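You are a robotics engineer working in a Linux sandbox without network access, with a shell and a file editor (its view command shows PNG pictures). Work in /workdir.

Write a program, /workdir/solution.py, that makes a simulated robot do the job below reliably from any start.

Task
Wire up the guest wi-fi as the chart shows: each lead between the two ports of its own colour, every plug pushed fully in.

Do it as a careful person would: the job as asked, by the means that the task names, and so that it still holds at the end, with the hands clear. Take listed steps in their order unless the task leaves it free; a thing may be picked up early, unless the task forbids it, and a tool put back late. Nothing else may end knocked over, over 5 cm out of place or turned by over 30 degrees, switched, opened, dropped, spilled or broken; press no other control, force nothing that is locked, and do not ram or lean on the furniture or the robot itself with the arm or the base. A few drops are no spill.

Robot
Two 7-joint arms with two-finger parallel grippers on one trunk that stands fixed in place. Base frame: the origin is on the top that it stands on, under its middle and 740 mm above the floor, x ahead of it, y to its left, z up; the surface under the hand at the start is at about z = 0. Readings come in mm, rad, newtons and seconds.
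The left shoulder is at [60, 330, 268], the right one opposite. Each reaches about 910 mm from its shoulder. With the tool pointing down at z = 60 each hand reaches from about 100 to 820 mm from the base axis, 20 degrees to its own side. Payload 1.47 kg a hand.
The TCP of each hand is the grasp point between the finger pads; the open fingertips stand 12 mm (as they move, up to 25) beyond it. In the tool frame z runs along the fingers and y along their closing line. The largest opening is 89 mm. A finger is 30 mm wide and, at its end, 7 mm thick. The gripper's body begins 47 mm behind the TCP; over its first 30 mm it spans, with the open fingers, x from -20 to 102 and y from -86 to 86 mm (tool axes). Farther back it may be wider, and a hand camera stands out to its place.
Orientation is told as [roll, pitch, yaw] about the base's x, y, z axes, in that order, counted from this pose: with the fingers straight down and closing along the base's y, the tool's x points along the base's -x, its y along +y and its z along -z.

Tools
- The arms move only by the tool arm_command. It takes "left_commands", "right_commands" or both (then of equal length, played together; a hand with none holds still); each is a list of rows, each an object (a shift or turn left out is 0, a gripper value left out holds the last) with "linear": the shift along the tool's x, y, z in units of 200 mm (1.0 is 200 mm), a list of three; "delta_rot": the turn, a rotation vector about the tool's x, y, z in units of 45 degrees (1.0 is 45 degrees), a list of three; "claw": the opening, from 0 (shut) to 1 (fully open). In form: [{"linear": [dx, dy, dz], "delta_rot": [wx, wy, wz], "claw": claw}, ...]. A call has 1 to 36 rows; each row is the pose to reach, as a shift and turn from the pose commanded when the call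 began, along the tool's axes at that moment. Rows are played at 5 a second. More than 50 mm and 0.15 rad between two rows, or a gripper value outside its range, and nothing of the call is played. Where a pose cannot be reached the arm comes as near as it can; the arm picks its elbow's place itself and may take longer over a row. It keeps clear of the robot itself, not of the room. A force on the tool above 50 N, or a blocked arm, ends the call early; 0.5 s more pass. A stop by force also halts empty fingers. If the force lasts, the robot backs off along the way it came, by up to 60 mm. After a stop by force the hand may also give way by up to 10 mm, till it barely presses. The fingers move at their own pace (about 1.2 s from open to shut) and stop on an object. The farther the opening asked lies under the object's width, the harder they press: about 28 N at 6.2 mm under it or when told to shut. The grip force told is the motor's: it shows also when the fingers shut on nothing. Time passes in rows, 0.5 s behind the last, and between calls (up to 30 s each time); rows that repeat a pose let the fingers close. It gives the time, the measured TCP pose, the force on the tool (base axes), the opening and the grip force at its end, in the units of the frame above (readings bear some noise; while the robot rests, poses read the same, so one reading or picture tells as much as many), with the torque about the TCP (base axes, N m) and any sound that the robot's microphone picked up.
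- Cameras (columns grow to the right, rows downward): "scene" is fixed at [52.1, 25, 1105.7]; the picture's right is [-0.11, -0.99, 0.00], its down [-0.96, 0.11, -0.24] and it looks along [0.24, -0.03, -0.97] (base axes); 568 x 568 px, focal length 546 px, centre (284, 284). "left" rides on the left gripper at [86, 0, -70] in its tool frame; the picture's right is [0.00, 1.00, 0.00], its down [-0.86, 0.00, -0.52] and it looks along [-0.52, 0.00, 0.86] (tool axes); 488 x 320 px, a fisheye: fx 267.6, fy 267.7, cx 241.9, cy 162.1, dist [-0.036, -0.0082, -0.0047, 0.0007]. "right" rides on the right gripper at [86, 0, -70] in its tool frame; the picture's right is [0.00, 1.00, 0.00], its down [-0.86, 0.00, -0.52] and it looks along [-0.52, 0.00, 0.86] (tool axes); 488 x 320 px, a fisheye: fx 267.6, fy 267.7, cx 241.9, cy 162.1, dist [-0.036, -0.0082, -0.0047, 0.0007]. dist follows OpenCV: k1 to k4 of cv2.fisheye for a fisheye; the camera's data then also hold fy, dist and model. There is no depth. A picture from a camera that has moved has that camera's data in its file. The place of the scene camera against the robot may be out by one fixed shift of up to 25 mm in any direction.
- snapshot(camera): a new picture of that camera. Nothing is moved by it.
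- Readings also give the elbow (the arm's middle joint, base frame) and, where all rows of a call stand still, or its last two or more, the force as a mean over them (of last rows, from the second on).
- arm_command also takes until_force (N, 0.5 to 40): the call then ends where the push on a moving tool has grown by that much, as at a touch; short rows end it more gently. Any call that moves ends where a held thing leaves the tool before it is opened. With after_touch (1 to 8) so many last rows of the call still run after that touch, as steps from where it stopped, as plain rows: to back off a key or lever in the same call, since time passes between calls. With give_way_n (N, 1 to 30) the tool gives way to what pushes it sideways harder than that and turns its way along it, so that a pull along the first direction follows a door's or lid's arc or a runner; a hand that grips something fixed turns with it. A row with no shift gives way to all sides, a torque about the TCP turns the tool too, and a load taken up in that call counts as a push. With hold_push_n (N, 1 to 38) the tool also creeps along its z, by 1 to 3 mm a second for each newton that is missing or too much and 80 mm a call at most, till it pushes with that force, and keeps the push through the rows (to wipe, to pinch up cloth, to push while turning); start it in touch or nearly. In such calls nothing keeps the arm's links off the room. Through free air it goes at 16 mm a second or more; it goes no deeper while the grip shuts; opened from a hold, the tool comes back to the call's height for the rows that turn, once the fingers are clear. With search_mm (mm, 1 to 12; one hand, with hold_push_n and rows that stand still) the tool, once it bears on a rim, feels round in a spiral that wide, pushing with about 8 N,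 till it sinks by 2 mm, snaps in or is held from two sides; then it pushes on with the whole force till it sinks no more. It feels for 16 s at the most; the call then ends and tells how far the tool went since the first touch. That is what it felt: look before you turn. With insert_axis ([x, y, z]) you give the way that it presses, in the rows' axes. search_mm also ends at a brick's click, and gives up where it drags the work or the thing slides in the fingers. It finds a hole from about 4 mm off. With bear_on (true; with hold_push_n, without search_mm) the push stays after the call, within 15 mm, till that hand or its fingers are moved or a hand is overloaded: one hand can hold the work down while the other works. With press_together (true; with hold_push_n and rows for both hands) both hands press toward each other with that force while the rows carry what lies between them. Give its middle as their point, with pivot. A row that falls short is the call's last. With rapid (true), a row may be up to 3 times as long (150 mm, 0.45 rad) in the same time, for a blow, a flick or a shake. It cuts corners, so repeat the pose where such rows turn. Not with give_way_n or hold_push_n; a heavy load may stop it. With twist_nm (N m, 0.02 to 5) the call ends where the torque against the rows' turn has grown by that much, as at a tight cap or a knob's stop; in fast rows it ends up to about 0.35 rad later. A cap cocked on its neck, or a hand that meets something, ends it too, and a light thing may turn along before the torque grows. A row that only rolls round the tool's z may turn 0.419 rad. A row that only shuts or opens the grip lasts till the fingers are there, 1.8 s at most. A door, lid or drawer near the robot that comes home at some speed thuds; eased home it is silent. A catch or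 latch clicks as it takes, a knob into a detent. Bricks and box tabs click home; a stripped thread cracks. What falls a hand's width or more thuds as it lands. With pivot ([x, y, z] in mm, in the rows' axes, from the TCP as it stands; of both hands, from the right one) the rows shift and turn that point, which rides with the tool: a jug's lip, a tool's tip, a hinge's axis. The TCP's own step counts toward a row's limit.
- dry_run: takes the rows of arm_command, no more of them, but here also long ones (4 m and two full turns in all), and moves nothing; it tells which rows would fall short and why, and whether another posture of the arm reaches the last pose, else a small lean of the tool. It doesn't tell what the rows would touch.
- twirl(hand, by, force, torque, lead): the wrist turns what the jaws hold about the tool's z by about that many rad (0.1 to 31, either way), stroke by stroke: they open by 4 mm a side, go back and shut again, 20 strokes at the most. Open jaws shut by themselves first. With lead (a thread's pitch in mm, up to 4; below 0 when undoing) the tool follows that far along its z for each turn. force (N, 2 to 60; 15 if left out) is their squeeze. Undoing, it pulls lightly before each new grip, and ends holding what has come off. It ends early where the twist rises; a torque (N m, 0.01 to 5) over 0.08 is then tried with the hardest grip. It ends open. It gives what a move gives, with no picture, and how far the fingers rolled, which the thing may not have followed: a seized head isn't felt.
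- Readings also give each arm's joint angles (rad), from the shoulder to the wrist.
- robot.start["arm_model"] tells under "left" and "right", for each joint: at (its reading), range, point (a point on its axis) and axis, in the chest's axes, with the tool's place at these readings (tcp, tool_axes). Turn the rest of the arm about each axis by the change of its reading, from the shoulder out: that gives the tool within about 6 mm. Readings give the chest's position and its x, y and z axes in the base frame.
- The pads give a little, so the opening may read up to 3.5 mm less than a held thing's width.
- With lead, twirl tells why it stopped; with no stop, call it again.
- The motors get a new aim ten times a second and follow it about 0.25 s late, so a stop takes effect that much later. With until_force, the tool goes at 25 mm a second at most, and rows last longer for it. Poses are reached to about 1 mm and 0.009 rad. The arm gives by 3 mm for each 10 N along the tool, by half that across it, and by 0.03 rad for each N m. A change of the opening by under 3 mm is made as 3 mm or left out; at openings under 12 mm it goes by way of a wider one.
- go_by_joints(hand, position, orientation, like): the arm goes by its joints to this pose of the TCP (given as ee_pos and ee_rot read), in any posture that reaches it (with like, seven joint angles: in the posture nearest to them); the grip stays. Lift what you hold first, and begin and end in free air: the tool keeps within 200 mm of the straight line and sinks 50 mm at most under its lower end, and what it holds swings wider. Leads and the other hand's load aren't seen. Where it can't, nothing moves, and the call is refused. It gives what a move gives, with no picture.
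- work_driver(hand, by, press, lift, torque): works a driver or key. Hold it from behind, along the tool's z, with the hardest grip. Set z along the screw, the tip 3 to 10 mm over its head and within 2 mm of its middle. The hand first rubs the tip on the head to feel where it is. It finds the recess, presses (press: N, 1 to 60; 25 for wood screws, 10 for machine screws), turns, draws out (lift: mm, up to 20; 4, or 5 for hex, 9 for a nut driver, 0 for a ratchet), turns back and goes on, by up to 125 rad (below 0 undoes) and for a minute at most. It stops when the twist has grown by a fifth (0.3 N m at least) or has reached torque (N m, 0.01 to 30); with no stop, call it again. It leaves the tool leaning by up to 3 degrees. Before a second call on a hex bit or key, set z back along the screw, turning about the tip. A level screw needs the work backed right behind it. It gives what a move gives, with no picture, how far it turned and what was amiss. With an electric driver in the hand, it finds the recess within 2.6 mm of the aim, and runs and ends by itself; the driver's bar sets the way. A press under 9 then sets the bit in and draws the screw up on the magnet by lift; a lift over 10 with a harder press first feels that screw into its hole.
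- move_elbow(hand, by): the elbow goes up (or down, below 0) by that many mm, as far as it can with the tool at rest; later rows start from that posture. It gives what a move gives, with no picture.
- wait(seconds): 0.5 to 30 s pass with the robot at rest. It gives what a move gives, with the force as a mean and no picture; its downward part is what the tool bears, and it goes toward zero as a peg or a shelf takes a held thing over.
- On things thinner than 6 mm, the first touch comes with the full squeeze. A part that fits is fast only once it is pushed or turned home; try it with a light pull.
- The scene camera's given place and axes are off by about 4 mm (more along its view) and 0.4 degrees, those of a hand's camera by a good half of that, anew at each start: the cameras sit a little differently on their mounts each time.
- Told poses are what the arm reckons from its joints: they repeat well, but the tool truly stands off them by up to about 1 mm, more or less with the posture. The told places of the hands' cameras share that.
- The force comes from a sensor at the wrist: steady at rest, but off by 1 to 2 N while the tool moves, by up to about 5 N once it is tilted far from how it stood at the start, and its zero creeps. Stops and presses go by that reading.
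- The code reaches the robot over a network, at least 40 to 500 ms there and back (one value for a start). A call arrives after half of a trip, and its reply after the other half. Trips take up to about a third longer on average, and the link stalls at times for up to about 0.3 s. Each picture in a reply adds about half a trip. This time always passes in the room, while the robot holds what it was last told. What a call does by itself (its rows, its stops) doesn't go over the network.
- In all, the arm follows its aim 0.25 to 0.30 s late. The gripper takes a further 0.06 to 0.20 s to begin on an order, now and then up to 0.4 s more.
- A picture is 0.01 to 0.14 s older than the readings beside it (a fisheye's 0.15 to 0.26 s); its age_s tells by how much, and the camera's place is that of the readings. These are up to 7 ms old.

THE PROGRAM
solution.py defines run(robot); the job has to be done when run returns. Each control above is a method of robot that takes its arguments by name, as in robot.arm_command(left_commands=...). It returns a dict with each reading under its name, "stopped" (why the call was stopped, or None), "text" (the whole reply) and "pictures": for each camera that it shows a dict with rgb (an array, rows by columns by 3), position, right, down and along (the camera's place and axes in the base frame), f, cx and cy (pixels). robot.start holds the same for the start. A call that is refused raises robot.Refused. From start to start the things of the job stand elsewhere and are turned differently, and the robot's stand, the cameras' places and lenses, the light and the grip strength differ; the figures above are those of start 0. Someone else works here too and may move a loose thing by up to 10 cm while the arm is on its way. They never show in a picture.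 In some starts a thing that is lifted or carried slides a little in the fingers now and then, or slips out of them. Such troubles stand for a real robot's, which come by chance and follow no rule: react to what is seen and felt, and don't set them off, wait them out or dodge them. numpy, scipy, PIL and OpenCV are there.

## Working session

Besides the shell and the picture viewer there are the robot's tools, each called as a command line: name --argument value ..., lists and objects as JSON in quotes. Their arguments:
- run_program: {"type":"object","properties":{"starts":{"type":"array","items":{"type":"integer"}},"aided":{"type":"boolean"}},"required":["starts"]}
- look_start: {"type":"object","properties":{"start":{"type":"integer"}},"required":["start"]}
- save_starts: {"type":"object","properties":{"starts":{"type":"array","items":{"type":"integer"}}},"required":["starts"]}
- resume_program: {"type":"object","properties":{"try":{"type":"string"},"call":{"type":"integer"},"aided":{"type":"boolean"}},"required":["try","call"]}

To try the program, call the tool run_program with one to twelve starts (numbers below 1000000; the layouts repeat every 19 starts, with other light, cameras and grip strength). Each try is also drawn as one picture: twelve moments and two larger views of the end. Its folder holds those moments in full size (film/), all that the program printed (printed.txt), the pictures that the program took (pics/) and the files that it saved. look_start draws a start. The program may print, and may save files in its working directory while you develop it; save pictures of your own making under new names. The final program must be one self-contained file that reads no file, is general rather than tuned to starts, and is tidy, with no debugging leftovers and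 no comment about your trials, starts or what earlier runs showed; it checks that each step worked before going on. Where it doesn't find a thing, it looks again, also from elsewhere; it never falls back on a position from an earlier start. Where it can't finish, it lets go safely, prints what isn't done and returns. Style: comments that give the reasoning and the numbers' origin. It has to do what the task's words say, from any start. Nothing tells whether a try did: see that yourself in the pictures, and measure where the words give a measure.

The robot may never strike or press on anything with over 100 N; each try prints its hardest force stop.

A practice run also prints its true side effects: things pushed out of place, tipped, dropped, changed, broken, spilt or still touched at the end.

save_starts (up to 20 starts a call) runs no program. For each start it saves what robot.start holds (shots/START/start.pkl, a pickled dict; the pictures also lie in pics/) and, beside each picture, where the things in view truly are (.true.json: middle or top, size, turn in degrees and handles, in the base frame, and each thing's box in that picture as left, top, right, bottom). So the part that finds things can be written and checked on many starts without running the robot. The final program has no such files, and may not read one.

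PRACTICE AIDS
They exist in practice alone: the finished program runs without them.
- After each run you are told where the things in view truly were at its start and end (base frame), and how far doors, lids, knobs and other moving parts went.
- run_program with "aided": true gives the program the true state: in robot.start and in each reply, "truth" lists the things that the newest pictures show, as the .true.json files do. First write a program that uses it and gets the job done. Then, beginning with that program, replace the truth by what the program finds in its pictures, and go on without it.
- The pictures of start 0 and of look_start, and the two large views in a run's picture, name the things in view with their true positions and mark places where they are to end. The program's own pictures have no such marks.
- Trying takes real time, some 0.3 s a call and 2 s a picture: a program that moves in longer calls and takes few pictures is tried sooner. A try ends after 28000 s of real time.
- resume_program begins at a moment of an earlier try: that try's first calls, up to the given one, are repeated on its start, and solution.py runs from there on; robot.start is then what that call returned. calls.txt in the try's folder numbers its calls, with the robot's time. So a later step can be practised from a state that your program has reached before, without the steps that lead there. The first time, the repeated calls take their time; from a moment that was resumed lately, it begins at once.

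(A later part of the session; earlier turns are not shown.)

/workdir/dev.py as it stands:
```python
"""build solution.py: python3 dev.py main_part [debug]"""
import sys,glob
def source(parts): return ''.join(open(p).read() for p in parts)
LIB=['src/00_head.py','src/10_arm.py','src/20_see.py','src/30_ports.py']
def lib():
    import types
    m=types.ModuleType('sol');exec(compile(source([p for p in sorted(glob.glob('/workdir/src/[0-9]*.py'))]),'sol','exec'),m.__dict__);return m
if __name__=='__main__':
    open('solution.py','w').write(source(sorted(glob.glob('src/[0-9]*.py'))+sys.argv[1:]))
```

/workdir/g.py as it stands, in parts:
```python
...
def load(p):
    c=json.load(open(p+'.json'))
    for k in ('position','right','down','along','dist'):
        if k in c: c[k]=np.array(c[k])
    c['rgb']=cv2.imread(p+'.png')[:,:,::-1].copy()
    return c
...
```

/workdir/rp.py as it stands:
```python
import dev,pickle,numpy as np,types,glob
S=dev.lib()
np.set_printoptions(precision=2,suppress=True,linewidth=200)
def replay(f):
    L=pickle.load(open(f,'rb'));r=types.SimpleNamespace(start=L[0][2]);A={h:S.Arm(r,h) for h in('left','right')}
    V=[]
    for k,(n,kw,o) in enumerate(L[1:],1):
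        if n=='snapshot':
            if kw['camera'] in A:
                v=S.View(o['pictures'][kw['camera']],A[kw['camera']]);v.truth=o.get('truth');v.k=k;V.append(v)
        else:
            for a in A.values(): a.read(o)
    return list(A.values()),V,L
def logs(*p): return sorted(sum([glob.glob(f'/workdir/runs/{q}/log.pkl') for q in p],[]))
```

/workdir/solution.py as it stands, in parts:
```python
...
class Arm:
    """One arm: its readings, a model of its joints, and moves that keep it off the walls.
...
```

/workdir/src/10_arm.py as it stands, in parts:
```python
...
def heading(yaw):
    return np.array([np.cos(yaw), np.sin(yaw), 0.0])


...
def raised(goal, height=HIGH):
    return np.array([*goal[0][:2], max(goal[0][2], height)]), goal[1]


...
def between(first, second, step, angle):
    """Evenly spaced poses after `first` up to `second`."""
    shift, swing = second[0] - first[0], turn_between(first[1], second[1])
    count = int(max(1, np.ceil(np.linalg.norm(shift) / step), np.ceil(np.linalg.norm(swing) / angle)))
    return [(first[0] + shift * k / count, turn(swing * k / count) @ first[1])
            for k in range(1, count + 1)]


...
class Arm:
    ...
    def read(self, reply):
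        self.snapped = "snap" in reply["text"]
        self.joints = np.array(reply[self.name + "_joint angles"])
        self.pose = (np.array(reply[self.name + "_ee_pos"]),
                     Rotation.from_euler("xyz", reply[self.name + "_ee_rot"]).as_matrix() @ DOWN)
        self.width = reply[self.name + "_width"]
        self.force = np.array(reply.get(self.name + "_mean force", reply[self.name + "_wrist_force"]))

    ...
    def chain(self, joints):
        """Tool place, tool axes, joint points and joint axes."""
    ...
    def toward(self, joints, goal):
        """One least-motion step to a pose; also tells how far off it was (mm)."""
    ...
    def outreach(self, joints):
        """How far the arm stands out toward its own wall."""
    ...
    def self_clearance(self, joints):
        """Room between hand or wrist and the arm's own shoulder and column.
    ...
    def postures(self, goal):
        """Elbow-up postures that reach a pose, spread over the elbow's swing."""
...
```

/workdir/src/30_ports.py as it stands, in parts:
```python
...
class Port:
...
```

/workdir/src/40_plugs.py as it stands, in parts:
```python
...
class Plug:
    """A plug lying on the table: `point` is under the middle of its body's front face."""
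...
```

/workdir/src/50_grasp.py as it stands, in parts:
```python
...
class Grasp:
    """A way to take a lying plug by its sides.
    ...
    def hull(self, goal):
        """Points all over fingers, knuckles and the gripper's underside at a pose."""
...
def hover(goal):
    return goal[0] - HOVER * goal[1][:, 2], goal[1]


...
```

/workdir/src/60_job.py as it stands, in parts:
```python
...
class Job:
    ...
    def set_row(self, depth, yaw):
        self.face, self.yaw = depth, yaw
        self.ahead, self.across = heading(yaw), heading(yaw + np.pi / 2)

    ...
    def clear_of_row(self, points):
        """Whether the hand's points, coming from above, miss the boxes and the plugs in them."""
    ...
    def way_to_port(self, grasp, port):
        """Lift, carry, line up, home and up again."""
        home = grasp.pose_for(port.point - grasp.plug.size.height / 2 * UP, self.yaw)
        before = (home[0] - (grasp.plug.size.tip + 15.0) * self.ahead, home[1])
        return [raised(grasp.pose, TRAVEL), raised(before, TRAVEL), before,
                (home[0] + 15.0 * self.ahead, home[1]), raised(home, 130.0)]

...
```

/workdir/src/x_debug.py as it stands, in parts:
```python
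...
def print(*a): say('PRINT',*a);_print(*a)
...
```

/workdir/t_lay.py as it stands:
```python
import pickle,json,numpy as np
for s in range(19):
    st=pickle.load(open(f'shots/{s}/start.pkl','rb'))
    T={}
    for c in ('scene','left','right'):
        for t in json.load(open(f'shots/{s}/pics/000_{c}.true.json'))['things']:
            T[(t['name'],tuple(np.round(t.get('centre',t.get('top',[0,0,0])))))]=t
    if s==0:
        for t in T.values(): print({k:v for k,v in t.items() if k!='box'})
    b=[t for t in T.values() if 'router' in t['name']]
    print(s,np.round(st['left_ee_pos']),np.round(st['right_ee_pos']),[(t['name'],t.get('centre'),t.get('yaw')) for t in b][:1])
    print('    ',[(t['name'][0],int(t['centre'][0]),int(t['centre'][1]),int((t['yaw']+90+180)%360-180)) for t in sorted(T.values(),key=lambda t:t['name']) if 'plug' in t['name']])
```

```bash
cd /workdir && python3 t_lay.py 2>&1 | head -60; ls shots/1 shots/1/pics runs | head -60; nproc
```

```text
{'name': 'green lead', 'centre': [206.0, 345.0, 3.0], 'corners': [[256.0, 423.0, 7.0], [159.0, 375.0, 2.0], [190.0, 295.0, 2.0], [291.0, 308.0, 7.0]], 'top_z': 7.0}
{'name': 'green plug', 'centre': [282.0, 431.0, 7.0], 'size': [15.0, 13.0, 39.0], 'yaw': -73.0, 'tilt': 90, 'foot_top_z': [0.0, 13.0]}
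{'name': 'green plug', 'centre': [318.0, 316.0, 7.0], 'size': [15.0, 13.0, 39.0], 'yaw': -73.0, 'tilt': 90, 'foot_top_z': [0.0, 13.0]}
{'name': 'yellow lead', 'centre': [198.0, 171.0, 3.0], 'corners': [[254.0, 245.0, 7.0], [151.0, 195.0, 2.0], [175.0, 125.0, 2.0], [280.0, 127.0, 7.0]], 'top_z': 7.0}
{'name': 'yellow plug', 'centre': [281.0, 251.0, 7.0], 'size': [15.0, 13.0, 39.0], 'yaw': -77.0, 'tilt': 90, 'foot_top_z': [0.0, 13.0]}
{'name': 'yellow plug', 'centre': [307.0, 133.0, 7.0], 'size': [15.0, 13.0, 39.0], 'yaw': -77.0, 'tilt': 90, 'foot_top_z': [0.0, 13.0]}
{'name': 'blue lead', 'centre': [249.0, -83.0, 4.0], 'corners': [[218.0, -32.0, 4.0], [205.0, -126.0, 4.0], [322.0, -156.0, 7.0], [328.0, -16.0, 7.0]], 'top_z': 7.0}
{'name': 'blue plug', 'centre': [355.0, -17.0, 7.0], 'size': [15.0, 13.0, 39.0], 'yaw': -92.0, 'tilt': 90, 'foot_top_z': [0.0, 13.0]}
{'name': 'blue plug', 'centre': [349.0, -157.0, 7.0], 'size': [15.0, 13.0, 39.0], 'yaw': -92.0, 'tilt': 90, 'foot_top_z': [0.0, 13.0]}
{'name': 'red lead', 'centre': [238.0, -118.0, 3.0], 'corners': [[211.0, -60.0, 2.0], [193.0, -171.0, 2.0], [308.0, -208.0, 6.0], [335.0, -52.0, 6.0]], 'top_z': 6.0}
{'name': 'red plug', 'centre': [361.0, -55.0, 6.0], 'size': [12.0, 12.0, 36.0], 'yaw': -97.0, 'tilt': 90, 'foot_top_z': [0.0, 12.0]}
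{'name': 'red plug', 'centre': [333.0, -211.0, 6.0], 'size': [12.0, 12.0, 36.0], 'yaw': -98.0, 'tilt': 90, 'foot_top_z': [0.0, 12.0]}
{'name': 'white lead', 'centre': [257.0, -410.0, 3.0], 'corners': [[222.0, -365.0, 2.0], [208.0, -447.0, 2.0], [325.0, -483.0, 5.0], [341.0, -354.0, 5.0]], 'top_z': 5.0}
{'name': 'white plug', 'centre': [364.0, -357.0, 5.0], 'size': [13.0, 9.0, 30.0], 'yaw': -96.0, 'tilt': 90, 'foot_top_z': [0.0, 9.0]}
{'name': 'white plug', 'centre': [350.0, -486.0, 5.0], 'size': [17.0, 10.0, 35.0], 'yaw': -96.0, 'tilt': 90, 'foot_top_z': [0.0, 10.0]}
0 [348. 180. 354.] [ 371. -125.  386.] []
     [('b', 355, -17, -2), ('b', 349, -157, -2), ('g', 282, 431, 17), ('g', 318, 316, 17), ('r', 361, -55, -7), ('r', 333, -211, -8), ('w', 364, -357, -6), ('w', 350, -486, -6), ('y', 281, 251, 13), ('y', 307, 133, 13)]
1 [318.  44. 393.] [ 485. -421.  322.] []
     [('b', 300, -23, 32), ('b', 374, -142, 32), ('g', 315, 222, 5), ('g', 325, 103, 5), ('r', 272, -113, -4), ('r', 260, -273, -4), ('w', 242, -414, 10), ('w', 265, -542, 10), ('y', 308, 140, -13), ('y', 280, 24, -14)]
2 [374. 382. 311.] [497. -65. 353.] []
     [('b', 292, 184, 9), ('b', 319, 64, 11), ('g', 319, 524, -34), ('g', 252, 424, -34), ('r', 330, -15, -27), ('r', 254, -156, -27), ('w', 258, -97, -12), ('w', 230, -224, -13), ('y', 340, 330, -32), ('y', 276, 229, -32)]
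3 [462.  -7. 360.] [ 446. -360.  291.] []
     [('b', 353, -19, -8), ('b', 332, -157, -8), ('g', 222, 191, 4), ('g', 230, 72, 4), ('r', 357, -196, 4), ('r', 367, -356, 4), ('w', 301, -433, 11), ('w', 327, -560, 11), ('y', 373, 42, -30), ('y', 313, -62, -30)]
4 [437. 154. 294.] [ 350. -176.  361.] []
     [('b', 365, 136, -7), ('b', 348, -3, -7), ('g', 340, 310, 13), ('g', 368, 194, 13), ('r', 270, 13, -5), ('r', 255, -147, -5), ('w', 373, -310, -36), ('w', 297, -415, -36), ('y', 288, 257, 2), ('y', 293, 137, 3)]
5 [370. 129. 383.] [ 412. -213.  307.] []
     [('b', 346, 77, 10), ('b', 370, -61, 10), ('g', 311, 399, 26), ('g', 363, 291, 26), ('r', 321, -11, -9), ('r', 297, -169, -9), ('w', 290, -226, 31), ('w', 357, -337, 31), ('y', 312, 160, -24), ('y', 263, 50, -24)]
6 [352. 171. 342.] [ 365. -142.  335.] []
     [('b', 330, 87, -6), ('b', 313, -60, -10), ('g', 315, 326, -21), ('g', 271, 214, -21), ('r', 378, -32, -6), ('r', 362, -191, -5), ('w', 316, -329, -4), ('w', 308, -458, -4), ('y', 270, 161, 0), ('y', 270, 41, -1)]
7 [378. 101. 331.] [ 338. -198.  357.] []
     [('b', 352, 52, 1), ('b', 354, -88, 1), ('g', 333, 255, 13), ('g', 359, 138, 13), ('r', 289, -142, 10), ('r', 317, -300, 10), ('w', 322, -387, 2), ('w', 328, -517, 2), ('y', 234, 73, 19), ('y', 274, -40, 18)]
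8 [341. 363. 338.] [462.  24. 323.] []
     [('b', 372, 103, -13), ('b', 339, -33, -13), ('g', 347, 412, -32), ('g', 282, 307, -33), ('r', 311, 67, 11), ('r', 342, -90, 11), ('w', 244, -108, 13), ('w', 274, -235, 13), ('y', 293, 360, 27), ('y', 348, 254, 27)]
9 [347. 182. 358.] [ 433. -162.  302.] []
     [('b', 321, 110, -10), ('b', 296, -28, -9), ('g', 325, 451, -5), ('g', 314, 332, -5), ('r', 305, -123, 25), ('r', 373, -268, 25), ('w', 340, -194, -29), ('w', 277, -308, -29), ('y', 222, 145, 18), ('y', 260, 30, 17)]
10 [420. 195. 308.] [ 371. -126.  357.] []
     [('b', 374, 214, -12), ('b', 344, 77, -12), ('g', 304, 330, 5), ('g', 315, 210, 6), ('r', 321, -95, 10), ('r', 350, -252, 10), ('w', 380, -355, -19), ('w', 338, -478, -19), ('y', 235, 142, 18), ('y', 272, 28, 18)]
11 [370. 397. 316.] [389. -47. 308.] []
     [('b', 315, 92, 19), ('b', 361, -40, 19), ('g', 282, 531, 4), ('g', 290, 411, 4), ('r', 235, 102, -8), ('r', 214, -57, -8), ('w', 238, -93, -2), ('w', 234, -222, -2), ('y', 373, 272, 3), ('y', 379, 152, 3)]
12 [350. 175. 379.] [ 366. -139.  374.] []
     [('b', 362, -9, -3), ('b', 354, -148, -3), ('g', 355, 444, -40), ('g', 278, 352, -40), ('r', 284, -31, -10), ('r', 257, -190, -11), ('w', 260, -285, 29), ('w', 322, -398, 29), ('y', 367, 154, -18), ('y', 330, 40, -18)]
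13 [462.  16. 286.] [ 486. -432.  316.] []
     [('b', 322, -16, -13), ('b', 290, -152, -13), ('g', 251, 291, 15), ('g', 281, 176, 16), ('r', 364, -83, -12), ('r', 330, -240, -12), ('w', 238, -443, 39), ('w', 320, -544, 39), ('y', 367, 162, -18), ('y', 331, 48, -17)]
14 [416. 203. 320.] [ 373. -118.  303.] []
     [('b', 359, 71, -27), ('b', 296, -54, -27), ('g', 272, 415, 31), ('g', 333, 312, 31), ('r', 319, -4, -22), ('r', 259, -152, -22), ('w', 368, -223, -27), ('w', 309, -339, -27), ('y', 227, 153, 12), ('y', 253, 36, 12)]
15 [415. 204. 300.] [ 374. -116.  318.] []
     [('b', 323, -15, 20), ('b', 371, -147, 19), ('g', 339, 405, 17), ('g', 374, 290, 17), ('r', 376, -82, -3), ('r', 369, -242, -7), ('w', 308, -285, 4), ('w', 317, -415, 4), ('y', 284, 244, 15), ('y', 315, 128, 15)]
16 [341. 192. 344.] [ 371. -124.  319.] []
     [('b', 298, 153, 15), ('b', 334, 18, 15), ('g', 282, 442, 24), ('g', 330, 332, 24), ('r', 291, -88, -16), ('r', 248, -242, -16), ('w', 310, -196, 26), ('w', 368, -313, 26), ('y', 362, 277, -2), ('y', 358, 157, -2)]
17 [463.  -7. 331.] [ 353. -367.  336.] []
     [('b', 365, 11, -25), ('b', 305, -116, -25), ('g', 356, 194, -17), ('g', 322, 80, -17), ('r', 350, -195, 7), ('r', 370, -354, 7), ('w', 175, -382, 35), ('w', 250, -488, 35), ('y', 211, 41, 29), ('y', 269, -65, 29)]
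18 [360. 155. 392.] [ 349. -178.  333.] []
     [('b', 319, 92, 7), ('b', 337, -47, 7), ('g', 287, 439, 26), ('g', 341, 332, 27), ('r', 283, -113, 18), ('r', 333, -265, 18), ('w', 359, -326, 7), ('w', 376, -455, 7), ('y', 316, 275, -17), ('y', 275, 156, -24)]
runs:
002_start0
003_start0
004_start0
005_start0
006_start0
007_start1
007_start11
007_start9
008_start0
008_start13
008_start14
008_start17
008_start2
008_start3
008_start4
008_start9

shots/1:
pics
start.pkl

shots/1/pics:
000_left.json
000_left.png
000_left.true.json
000_right.json
000_right.png
000_right.true.json
000_scene.json
000_scene.png
000_scene.true.json
2
```

View /workdir/start0/pics/000_scene.png

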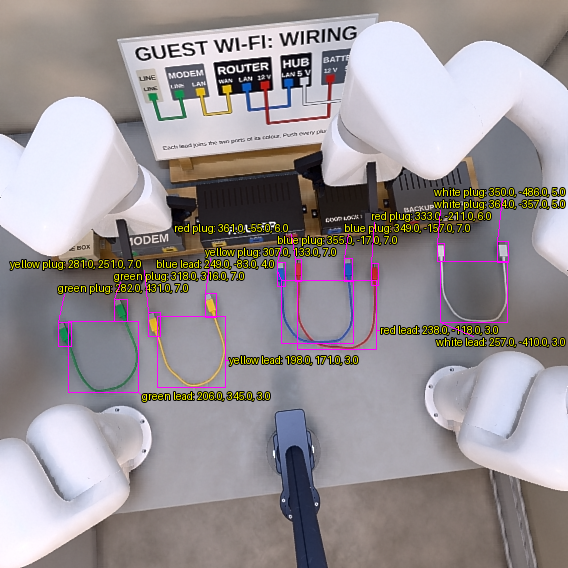

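```bash
cd /workdir && cat t_lay.py && cat > t_d.py <<'E'
# which slack term binds? uses truth layouts; direct upright grasp + way to port
from rp import *
import json,sys
PORTS={'green':(380,280),'yellow':(200,100),'blue':(25,-135),'red':(-45,-295),'white':(-195,-375)}
def layout(k):
    st=pickle.load(open(f'shots/{k}/start.pkl','rb'))
    T=json.load(open(f'shots/{k}/pics/000_scene.true.json'))
    T=T if isinstance(T,list) else T['things']
    P=[]
    for t in T:
        if t['name'].endswith('plug'):
            c=t['name'].split()[0];kind={15:'network',12:'barrel',17:'usb-a',13:'usb-c'}[round(t['size'][0])]
            yaw=np.radians(t['yaw']+90);p=np.array([*t['centre'][:2],0.])+S.heading(yaw)*{'network':5.5,'barrel':7,'usb-a':7,'usb-c':7.5}[kind]
            P.append(S.Plug(c,kind,p,yaw,1,None))
    return st,P
SHIFT={1:-100,3:-100,7:-100,13:-100,17:-100,2:100,8:100,11:100}
def terms(a,J):
    elbow=a.chain(J)[2][:,2:4]
    free=np.minimum(J-a.limits[:,0],a.limits[:,1]-J)-S.JOINT_MARGINS
    return np.concatenate([np.stack([a.wall-S.WALL_MARGIN-a.outreach(J),a.self_clearance(J),(a.side*elbow[...,1]).min(1)-150,elbow[:,1,2]-400],1),free*300],1)
N=['wall','self','ely','elz']+['j%d'%i for i in range(1,8)]
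def allpost(a,goal):
    sl=a.slack;a.slack=lambda J:np.ones(len(J));J=a.postures(goal);a.slack=sl;return J
def run(a,path):
    J=allpost(a,S.raised(path[0]))
    if not len(J): return None
    J0=J;start=S.raised(path[0]);M=terms(a,J)
    for goal in path:
        for b in S.between(start,goal,25,.12):
            J,_=a.toward(J,b);M=np.minimum(M,terms(a,J))
        J,miss=a.toward(J,goal);M[miss>6]=-999;start=goal
    b=np.argmax(M.min(1));return M[b],J0[b],len(J)
if __name__=='__main__':
  for k in map(int,sys.argv[1:]):
    st,P=layout(k);j=S.Job(types.SimpleNamespace(start=st));j.set_row(414.4,0.);sh=SHIFT.get(k,0)
    j.arms[0].wall=380+sh+218;j.arms[1].wall=375-sh+218
    for c in PORTS:
        for p,y in zip(sorted([p for p in P if p.colour==c],key=lambda p:-p.point[1]),PORTS[c]):
            port=S.Port(c,p.kind,np.array([414.4,y+sh,49.4]));g=S.Grasp(p,S.PUSH_GRIP,S.DEEP,13)
            out=[]
            for a in j.arms:
                if min(a.side*p.point[1],a.side*port.point[1])<-110: continue
                r=run(a,[S.hover(g.pose),g.pose,*j.way_to_port(g,port)])
                out.append((a.name[0],None if r is None else (round(r[0].min()),[(N[i],round(r[0][i])) for i in np.argsort(r[0])[:3]])))
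            print(k,c,p.point[:2].round(),round(np.degrees(p.yaw)),y+sh,'row' if not j.clear_of_row(g.hull(g.pose)) else '',out)
E
python3 t_d.py $(seq 0 18) > view/d.txt; awk 'length>0' view/d.txt | python3 -c "
import sys,re
for l in sys.stdin:
    v=[int(x) for x in re.findall(r\"\('[lr]', \((-?\d+),\",l)]
    if not v or max(v)<13 or 'row' in l: print(l,end='')
"
```

```text
import pickle,json,numpy as np
for s in range(19):
    st=pickle.load(open(f'shots/{s}/start.pkl','rb'))
    T={}
    for c in ('scene','left','right'):
        for t in json.load(open(f'shots/{s}/pics/000_{c}.true.json'))['things']:
            T[(t['name'],tuple(np.round(t.get('centre',t.get('top',[0,0,0])))))]=t
    if s==0:
        for t in T.values(): print({k:v for k,v in t.items() if k!='box'})
    b=[t for t in T.values() if 'router' in t['name']]
    print(s,np.round(st['left_ee_pos']),np.round(st['right_ee_pos']),[(t['name'],t.get('centre'),t.get('yaw')) for t in b][:1])
    print('    ',[(t['name'][0],int(t['centre'][0]),int(t['centre'][1]),int((t['yaw']+90+180)%360-180)) for t in sorted(T.values(),key=lambda t:t['name']) if 'plug' in t['name']])
0 green [287. 433.] 17 380  [('l', (-3, [('j7', -3), ('ely', 3), ('j4', 9)]))]
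0 green [323. 318.] 17 280  [('l', (8, [('j7', 8), ('self', 8), ('wall', 8)]))]
0 yellow [286. 252.] 13 200  [('l', (-1, [('j4', -1), ('wall', 0), ('self', 14)]))]
0 red [ 340. -212.] -8 -295  [('r', (4, [('wall', 4), ('j7', 16), ('self', 37)]))]
0 white [ 371. -358.] -6 -195  [('r', (-2, [('j7', -2), ('self', 32), ('wall', 37)]))]
0 white [ 357. -487.] -6 -375  [('r', (12, [('wall', 12), ('j7', 15), ('ely', 48)]))]
1 green [320. 222.] 5 280  [('l', (-33, [('wall', -33), ('j7', -31), ('j4', 38)]))]
1 yellow [313. 139.] -13 100  [('l', (8, [('j7', 8), ('wall', 15), ('j4', 73)]))]
1 blue [ 379. -139.] 32 -235  [('r', (-95, [('j7', -95), ('j4', 100), ('self', 115)]))]
1 red [ 267. -273.] -4 -395  [('r', (-23, [('self', -23), ('j4', -20), ('j7', 0)]))]
1 white [ 249. -413.] 10 -295  [('r', (-30, [('ely', -30), ('j4', -30), ('self', -25)]))]
2 green [257. 421.] -34 380  [('l', (-16, [('j4', -16), ('ely', -9), ('self', -1)]))]
2 yellow [345. 327.] -32 300  [('l', (6, [('j7', 6), ('self', 10), ('ely', 39)]))]
2 yellow [281. 226.] -32 200  [('l', (-6, [('self', -6), ('j7', -2), ('j4', 8)]))]
2 red [ 260. -159.] -27 -195  [('r', (5, [('j7', 5), ('wall', 9), ('self', 29)]))]
2 white [ 237. -226.] -13 -275  [('r', (-43, [('wall', -43), ('j7', -41), ('j4', -36)]))]
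3 green [227. 191.] 4 280  [('l', (-49, [('j7', -49), ('wall', -45), ('j4', -21)]))]
3 red [ 374. -356.] 4 -395  [('r', (8, [('j7', 8), ('self', 39), ('ely', 62)]))]
3 white [ 308. -432.] 11 -295  [('r', (-4, [('ely', -4), ('j7', 12), ('self', 15)]))]
4 green [345. 311.] 13 380  [('l', (-10, [('wall', -10), ('j7', -3), ('self', 9)]))]
4 green [373. 195.] 13 280  [('l', (4, [('j7', 4), ('wall', 53), ('self', 60)]))]
4 yellow [293. 257.] 2 200  [('l', (2, [('j4', 2), ('wall', 6), ('self', 15)]))]
4 red [ 262. -148.] -5 -295  [('r', (-2, [('j7', -2), ('wall', 3), ('j4', 34)]))]
4 white [ 379. -314.] -36 -195 row [('r', (34, [('j7', 34), ('wall', 44), ('self', 51)]))]
4 white [ 303. -419.] -36 -375  [('r', (-12, [('j7', -12), ('self', -12), ('wall', 12)]))]
5 green [316. 401.] 26 380  [('l', (-8, [('j7', -8), ('self', -6), ('ely', -6)]))]
5 green [368. 293.] 26 280  [('l', (6, [('j7', 6), ('wall', 33), ('self', 41)]))]
5 red [ 304. -170.] -9 -295  [('r', (0, [('wall', 0), ('j7', 25), ('self', 38)]))]
5 white [ 296. -222.] 31 -195  [('r', (-25, [('j7', -25), ('wall', -23), ('self', 13)]))]
6 green [320. 324.] -21 380  [('l', (5, [('j7', 5), ('self', 9), ('j4', 23)]))]
6 green [276. 212.] -21 280  [('l', (-16, [('j7', -16), ('wall', -9), ('j4', 2)]))]
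6 red [ 369. -192.] -5 -295  [('r', (4, [('j7', 4), ('wall', 38), ('self', 57)]))]
6 white [ 315. -458.] -4 -375  [('r', (8, [('j7', 8), ('ely', 15), ('self', 33)]))]
7 green [338. 256.] 13 280  [('l', (-28, [('j7', -28), ('wall', -28), ('j4', 44)]))]
7 red [ 324. -299.] 10 -395  [('r', (3, [('self', 3), ('j7', 7), ('j4', 29)]))]
7 white [ 329. -387.] 2 -295  [('r', (-3, [('self', -3), ('ely', 1), ('j7', 19)]))]
8 green [287. 304.] -33 380  [('l', (-9, [('j4', -9), ('self', -5), ('j7', -3)]))]
8 yellow [298. 362.] 27 300  [('l', (-10, [('j7', -10), ('self', -4), ('j4', 4)]))]
8 white [ 281. -233.] 13 -275  [('r', (-36, [('self', -36), ('j7', -20), ('j4', 17)]))]
9 green [319. 332.] -5 280  [('l', (0, [('j7', 0), ('self', 0), ('wall', 8)]))]
9 red [ 379. -265.] 25 -295  [('r', (-69, [('j7', -69), ('self', 48), ('j4', 82)]))]
9 white [ 283. -311.] -29 -375  [('r', (-28, [('wall', -28), ('self', -15), ('j4', -7)]))]
10 green [309. 330.] 5 380  [('l', (-3, [('j7', -3), ('self', -2), ('j4', 13)]))]
10 green [320. 211.] 6 280  [('l', (1, [('j7', 1), ('wall', 12), ('self', 39)]))]
10 blue [379. 213.] -12 25  [('l', (-14, [('j7', -14), ('wall', 42), ('self', 62)]))]
10 red [ 357. -251.] 10 -295  [('r', (2, [('wall', 2), ('j7', 3), ('self', 29)]))]
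11 green [295. 411.] 4 380  [('l', (5, [('ely', 5), ('j7', 7), ('self', 9)]))]
11 yellow [378. 272.] 3 300  [('l', (-9, [('j7', -9), ('self', 46), ('j4', 80)]))]
11 red [221. -58.] -8 -195  [('r', (11, [('j7', 11), ('wall', 13), ('self', 54)]))]
11 white [ 241. -222.] -2 -275  [('r', (-46, [('j7', -46), ('wall', -39), ('j4', -33)]))]
12 green [282. 348.] -40 280  [('l', (-8, [('j4', -8), ('self', -8), ('j7', -7)]))]
12 yellow [372. 152.] -18 200  [('l', (-22, [('j7', -22), ('j4', 112), ('wall', 114)]))]
12 red [ 264. -191.] -11 -295  [('r', (-14, [('j7', -14), ('wall', -10), ('j4', 8)]))]
12 white [ 267. -281.] 29 -195  [('r', (-45, [('j7', -45), ('self', -35), ('j4', -18)]))]
13 green [256. 292.] 15 280  [('l', (-48, [('j4', -48), ('j7', -47), ('self', -21)]))]
13 yellow [372. 160.] -18 100  [('l', (-27, [('j7', -27), ('wall', -21), ('self', 95)]))]
13 white [ 244. -438.] 39 -295  [('r', (-17, [('j4', -17), ('ely', -15), ('j7', -13)]))]
14 green [277. 418.] 31 380  [('l', (-17, [('j7', -17), ('ely', -17), ('self', -10)]))]
14 green [338. 315.] 31 280  [('l', (11, [('wall', 11), ('self', 17), ('j7', 18)]))]
14 yellow [232. 154.] 12 200  [('l', (12, [('j4', 12), ('j7', 18), ('self', 25)]))]
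14 red [ 265. -155.] -22 -295  [('r', (-2, [('wall', -2), ('j7', 26), ('j4', 38)]))]
14 white [ 315. -342.] -27 -375  [('r', (-13, [('wall', -13), ('self', -6), ('j7', 9)]))]
15 green [379. 292.] 17 280  [('l', (-3, [('j7', -3), ('wall', 44), ('self', 51)]))]
15 yellow [289. 245.] 15 200  [('l', (4, [('j4', 4), ('wall', 5), ('self', 20)]))]
15 blue [ 376. -145.] 19 -135  [('r', (-24, [('j7', -24), ('wall', 112), ('j4', 122)]))]
15 red [ 376. -243.] -7 -295  [('r', (-1, [('j7', -1), ('wall', 30), ('self', 53)]))]
16 green [287. 444.] 24 380  [('l', (-3, [('j7', -3), ('ely', -2), ('j4', 13)]))]
16 green [335. 334.] 24 280  [('l', (5, [('wall', 5), ('self', 8), ('j7', 23)]))]
16 red [ 255. -244.] -16 -295  [('r', (-27, [('j4', -27), ('wall', -25), ('j7', -14)]))]
16 white [ 317. -193.] 26 -195  [('r', (-1, [('j7', -1), ('wall', 1), ('self', 36)]))]
16 white [ 374. -310.] 26 -375  [('r', (-1, [('j7', -1), ('self', 41), ('j4', 73)]))]
17 green [361. 192.] -17 280  [('l', (-29, [('j7', -29), ('wall', -28), ('self', 85)]))]
17 red [ 377. -353.] 7 -395  [('r', (7, [('j7', 7), ('self', 42), ('ely', 68)]))]
17 white [ 181. -378.] 35 -295  [('r', (-999, [('wall', -999), ('self', -999), ('ely', -999)]))]
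18 green [292. 441.] 26 380  [('l', (-2, [('ely', -2), ('j7', -1), ('self', 15)]))]
18 green [346. 334.] 27 280  [('l', (11, [('wall', 11), ('self', 15), ('j7', 21)]))]
18 yellow [321. 273.] -17 200  [('l', (-4, [('j7', -4), ('wall', -4), ('self', 11)]))]
18 red [ 340. -263.] 18 -295  [('r', (-7, [('wall', -7), ('j7', -6), ('self', 19)]))]
18 white [ 366. -325.] 7 -195  [('r', (-20, [('j7', -20), ('wall', 12), ('self', 23)]))]
18 white [ 383. -454.] 7 -375  [('r', (9, [('j7', 9), ('wall', 46), ('self', 58)]))]
```

```bash
cd /workdir && python3 - <<'E'
import re
s=open('t_d.py').read()
s=s.replace("""g=S.Grasp(p,S.PUSH_GRIP,S.DEEP,13)
            out=[]
            for a in j.arms:
                if min(a.side*p.point[1],a.side*port.point[1])<-110: continue
""","""out=[]
            for a,g in [(a,S.Grasp(p,S.PUSH_GRIP,S.DEEP,13,0.,fl)) for a in j.arms for fl in(False,True)]:
                if min(a.side*p.point[1],a.side*port.point[1])<-110 or not j.clear_of_row(g.hull(g.pose)): continue
""").replace("out.append((a.name[0],","out.append((a.name[0].upper() if g.flip else a.name[0],").replace("'row' if not j.clear_of_row(g.hull(g.pose)) else '',","")
open('t_d.py','w').write(s)
E
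python3 t_d.py $(seq 0 18) > view/d.txt; cat view/d.txt | python3 -c "
import sys,re
for l in sys.stdin:
    v=[int(x) for x in re.findall(r\"\('[lrLR]', \((-?\d+),\",l)]
    if not v or max(v)<8: print(l,end='')
"; python3 -c "
from rp import *
st=pickle.load(open('shots/0/start.pkl','rb'));a=S.Arm(types.SimpleNamespace(start=st),'left');print(a.limits,a.points,a.axes,a.tool,a.zero,sep='\n')"
```

```text
0 yellow [286. 252.] 13 200 [('l', (-1, [('j4', -1), ('wall', 0), ('self', 14)])), ('L', (4, [('j4', 4), ('self', 4), ('elz', 70)]))]
0 red [ 340. -212.] -8 -295 [('r', (4, [('wall', 4), ('j7', 16), ('self', 37)]))]
0 white [ 371. -358.] -6 -195 [('r', (-2, [('j7', -2), ('self', 32), ('wall', 37)]))]
1 blue [ 379. -139.] 32 -235 [('r', (-95, [('j7', -95), ('j4', 100), ('self', 115)]))]
1 red [ 267. -273.] -4 -395 [('r', (-23, [('self', -23), ('j4', -20), ('j7', 0)])), ('R', (-22, [('j4', -22), ('self', -20), ('elz', 33)]))]
1 white [ 249. -413.] 10 -295 [('r', (-30, [('ely', -30), ('j4', -30), ('self', -25)])), ('R', (-27, [('j4', -27), ('self', -25), ('elz', 23)]))]
2 green [257. 421.] -34 380 [('l', (-16, [('j4', -16), ('ely', -9), ('self', -1)])), ('L', (-10, [('j4', -10), ('self', -10), ('elz', 49)]))]
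2 yellow [345. 327.] -32 300 [('l', (6, [('j7', 6), ('self', 10), ('ely', 39)]))]
2 yellow [281. 226.] -32 200 [('l', (-6, [('self', -6), ('j7', -2), ('j4', 8)])), ('L', (5, [('j4', 5), ('self', 5), ('elz', 72)]))]
2 white [ 237. -226.] -13 -275 [('r', (-43, [('wall', -43), ('j7', -41), ('j4', -36)])), ('R', (-27, [('self', -27), ('j4', -26), ('wall', 22)]))]
3 green [227. 191.] 4 280 [('l', (-49, [('j7', -49), ('wall', -45), ('j4', -21)])), ('L', (-14, [('self', -14), ('j4', -14), ('wall', 0)]))]
4 green [345. 311.] 13 380 [('l', (-10, [('wall', -10), ('j7', -3), ('self', 9)]))]
4 green [373. 195.] 13 280 [('l', (4, [('j7', 4), ('wall', 53), ('self', 60)]))]
4 yellow [293. 257.] 2 200 [('l', (2, [('j4', 2), ('wall', 6), ('self', 15)])), ('L', (6, [('self', 6), ('j4', 6), ('elz', 74)]))]
4 white [ 379. -314.] -36 -195 []
5 green [316. 401.] 26 380 [('l', (-8, [('j7', -8), ('self', -6), ('ely', -6)]))]
5 green [368. 293.] 26 280 [('l', (6, [('j7', 6), ('wall', 33), ('self', 41)]))]
6 green [320. 324.] -21 380 [('l', (5, [('j7', 5), ('self', 9), ('j4', 23)]))]
6 green [276. 212.] -21 280 [('l', (-16, [('j7', -16), ('wall', -9), ('j4', 2)])), ('L', (6, [('j4', 6), ('self', 8), ('elz', 76)]))]
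6 red [ 369. -192.] -5 -295 [('r', (4, [('j7', 4), ('wall', 38), ('self', 57)]))]
7 green [338. 256.] 13 280 [('l', (-28, [('j7', -28), ('wall', -28), ('j4', 44)]))]
7 red [ 324. -299.] 10 -395 [('r', (3, [('self', 3), ('j7', 7), ('j4', 29)]))]
7 white [ 329. -387.] 2 -295 [('r', (-3, [('self', -3), ('ely', 1), ('j7', 19)]))]
8 green [287. 304.] -33 380 [('l', (-9, [('j4', -9), ('self', -5), ('j7', -3)])), ('L', (-8, [('j4', -8), ('self', -6), ('elz', 55)]))]
8 yellow [298. 362.] 27 300 [('l', (-10, [('j7', -10), ('self', -4), ('j4', 4)])), ('L', (2, [('j4', 2), ('self', 3), ('ely', 44)]))]
8 white [ 281. -233.] 13 -275 [('r', (-36, [('self', -36), ('j7', -20), ('j4', 17)])), ('R', (2, [('self', 2), ('j4', 2), ('wall', 40)]))]
9 red [ 379. -265.] 25 -295 [('r', (-69, [('j7', -69), ('self', 48), ('j4', 82)]))]
9 white [ 283. -311.] -29 -375 [('r', (-28, [('wall', -28), ('self', -15), ('j4', -7)])), ('R', (-11, [('self', -11), ('j4', -10), ('elz', 47)]))]
10 blue [379. 213.] -12 25 [('l', (-14, [('j7', -14), ('wall', 42), ('self', 62)]))]
10 red [ 357. -251.] 10 -295 [('r', (2, [('wall', 2), ('j7', 3), ('self', 29)]))]
11 yellow [378. 272.] 3 300 [('l', (-9, [('j7', -9), ('self', 46), ('j4', 80)]))]
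11 white [ 241. -222.] -2 -275 [('r', (-46, [('j7', -46), ('wall', -39), ('j4', -33)])), ('R', (-24, [('j4', -24), ('self', -23), ('wall', 24)]))]
12 green [282. 348.] -40 280 [('l', (-8, [('j4', -8), ('self', -8), ('j7', -7)])), ('L', (-9, [('j4', -9), ('self', -8), ('ely', 25)]))]
12 yellow [372. 152.] -18 200 [('l', (-22, [('j7', -22), ('j4', 112), ('wall', 114)]))]
12 white [ 267. -281.] 29 -195 [('r', (-45, [('j7', -45), ('self', -35), ('j4', -18)])), ('R', (-26, [('self', -26), ('j4', -24), ('elz', 26)]))]
13 green [256. 292.] 15 280 [('l', (-48, [('j4', -48), ('j7', -47), ('self', -21)])), ('L', (-37, [('self', -37), ('j4', -36), ('elz', 10)]))]
13 yellow [372. 160.] -18 100 [('l', (-27, [('j7', -27), ('wall', -21), ('self', 95)]))]
13 white [ 244. -438.] 39 -295 [('r', (-17, [('j4', -17), ('ely', -15), ('j7', -13)])), ('R', (-11, [('j4', -11), ('self', -8), ('elz', 51)]))]
14 green [277. 418.] 31 380 [('l', (-17, [('j7', -17), ('ely', -17), ('self', -10)])), ('L', (-5, [('j4', -5), ('self', -3), ('elz', 60)]))]
14 white [ 315. -342.] -27 -375 [('r', (-13, [('wall', -13), ('self', -6), ('j7', 9)]))]
15 green [379. 292.] 17 280 [('l', (-3, [('j7', -3), ('wall', 44), ('self', 51)]))]
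15 blue [ 376. -145.] 19 -135 [('r', (-24, [('j7', -24), ('wall', 112), ('j4', 122)]))]
15 red [ 376. -243.] -7 -295 [('r', (-1, [('j7', -1), ('wall', 30), ('self', 53)]))]
16 green [335. 334.] 24 280 [('l', (5, [('wall', 5), ('self', 8), ('j7', 23)]))]
16 red [ 255. -244.] -16 -295 [('r', (-27, [('j4', -27), ('wall', -25), ('j7', -14)])), ('R', (-20, [('j4', -20), ('self', -18), ('elz', 38)]))]
16 white [ 317. -193.] 26 -195 [('r', (-1, [('j7', -1), ('wall', 1), ('self', 36)]))]
16 white [ 374. -310.] 26 -375 [('r', (-1, [('j7', -1), ('self', 41), ('j4', 73)]))]
17 green [361. 192.] -17 280 [('l', (-29, [('j7', -29), ('wall', -28), ('self', 85)]))]
17 red [ 377. -353.] 7 -395 [('r', (7, [('j7', 7), ('self', 42), ('ely', 68)]))]
17 white [ 181. -378.] 35 -295 [('r', (-999, [('wall', -999), ('self', -999), ('ely', -999)])), ('R', (-999, [('wall', -999), ('self', -999), ('ely', -999)]))]
18 yellow [321. 273.] -17 200 [('l', (-4, [('j7', -4), ('wall', -4), ('self', 11)]))]
18 red [ 340. -263.] 18 -295 [('r', (-7, [('wall', -7), ('j7', -6), ('self', 19)]))]
18 white [ 366. -325.] 7 -195 [('r', (-20, [('j7', -20), ('wall', 12), ('self', 23)]))]
[[-3.05  3.05]
 [-2.02  2.06]
 [-3.05  3.05]
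 [-0.05  3.16]
 [-3.05  3.05]
 [-1.66  3.11]
 [-3.05  3.05]]
[[ 59.9 329.9 267.8]
 [ 59.9 329.9 267.8]
 [-15.1 474.1 511.6]
 [ 22.7 449.  538.1]
 [290.9 231.1 600.8]
 [290.9 231.1 600.8]
 [347.3 180.3 503.8]]
[[ 0.    0.   -1.  ]
 [ 0.89  0.46  0.  ]
 [ 0.26 -0.49 -0.83]
 [ 0.65  0.73 -0.23]
 [-0.74  0.67  0.04]
 [ 0.67  0.74  0.  ]
 [-0.   -0.    1.  ]]
(array([347.4, 180.4, 354. ]), array([[-1.,  0.,  0.],
       [ 0.,  1.,  0.],
       [-0.,  0., -1.]]))
[ 1.09 -0.59 -0.43  2.15 -0.23  1.53 -2.41]
```

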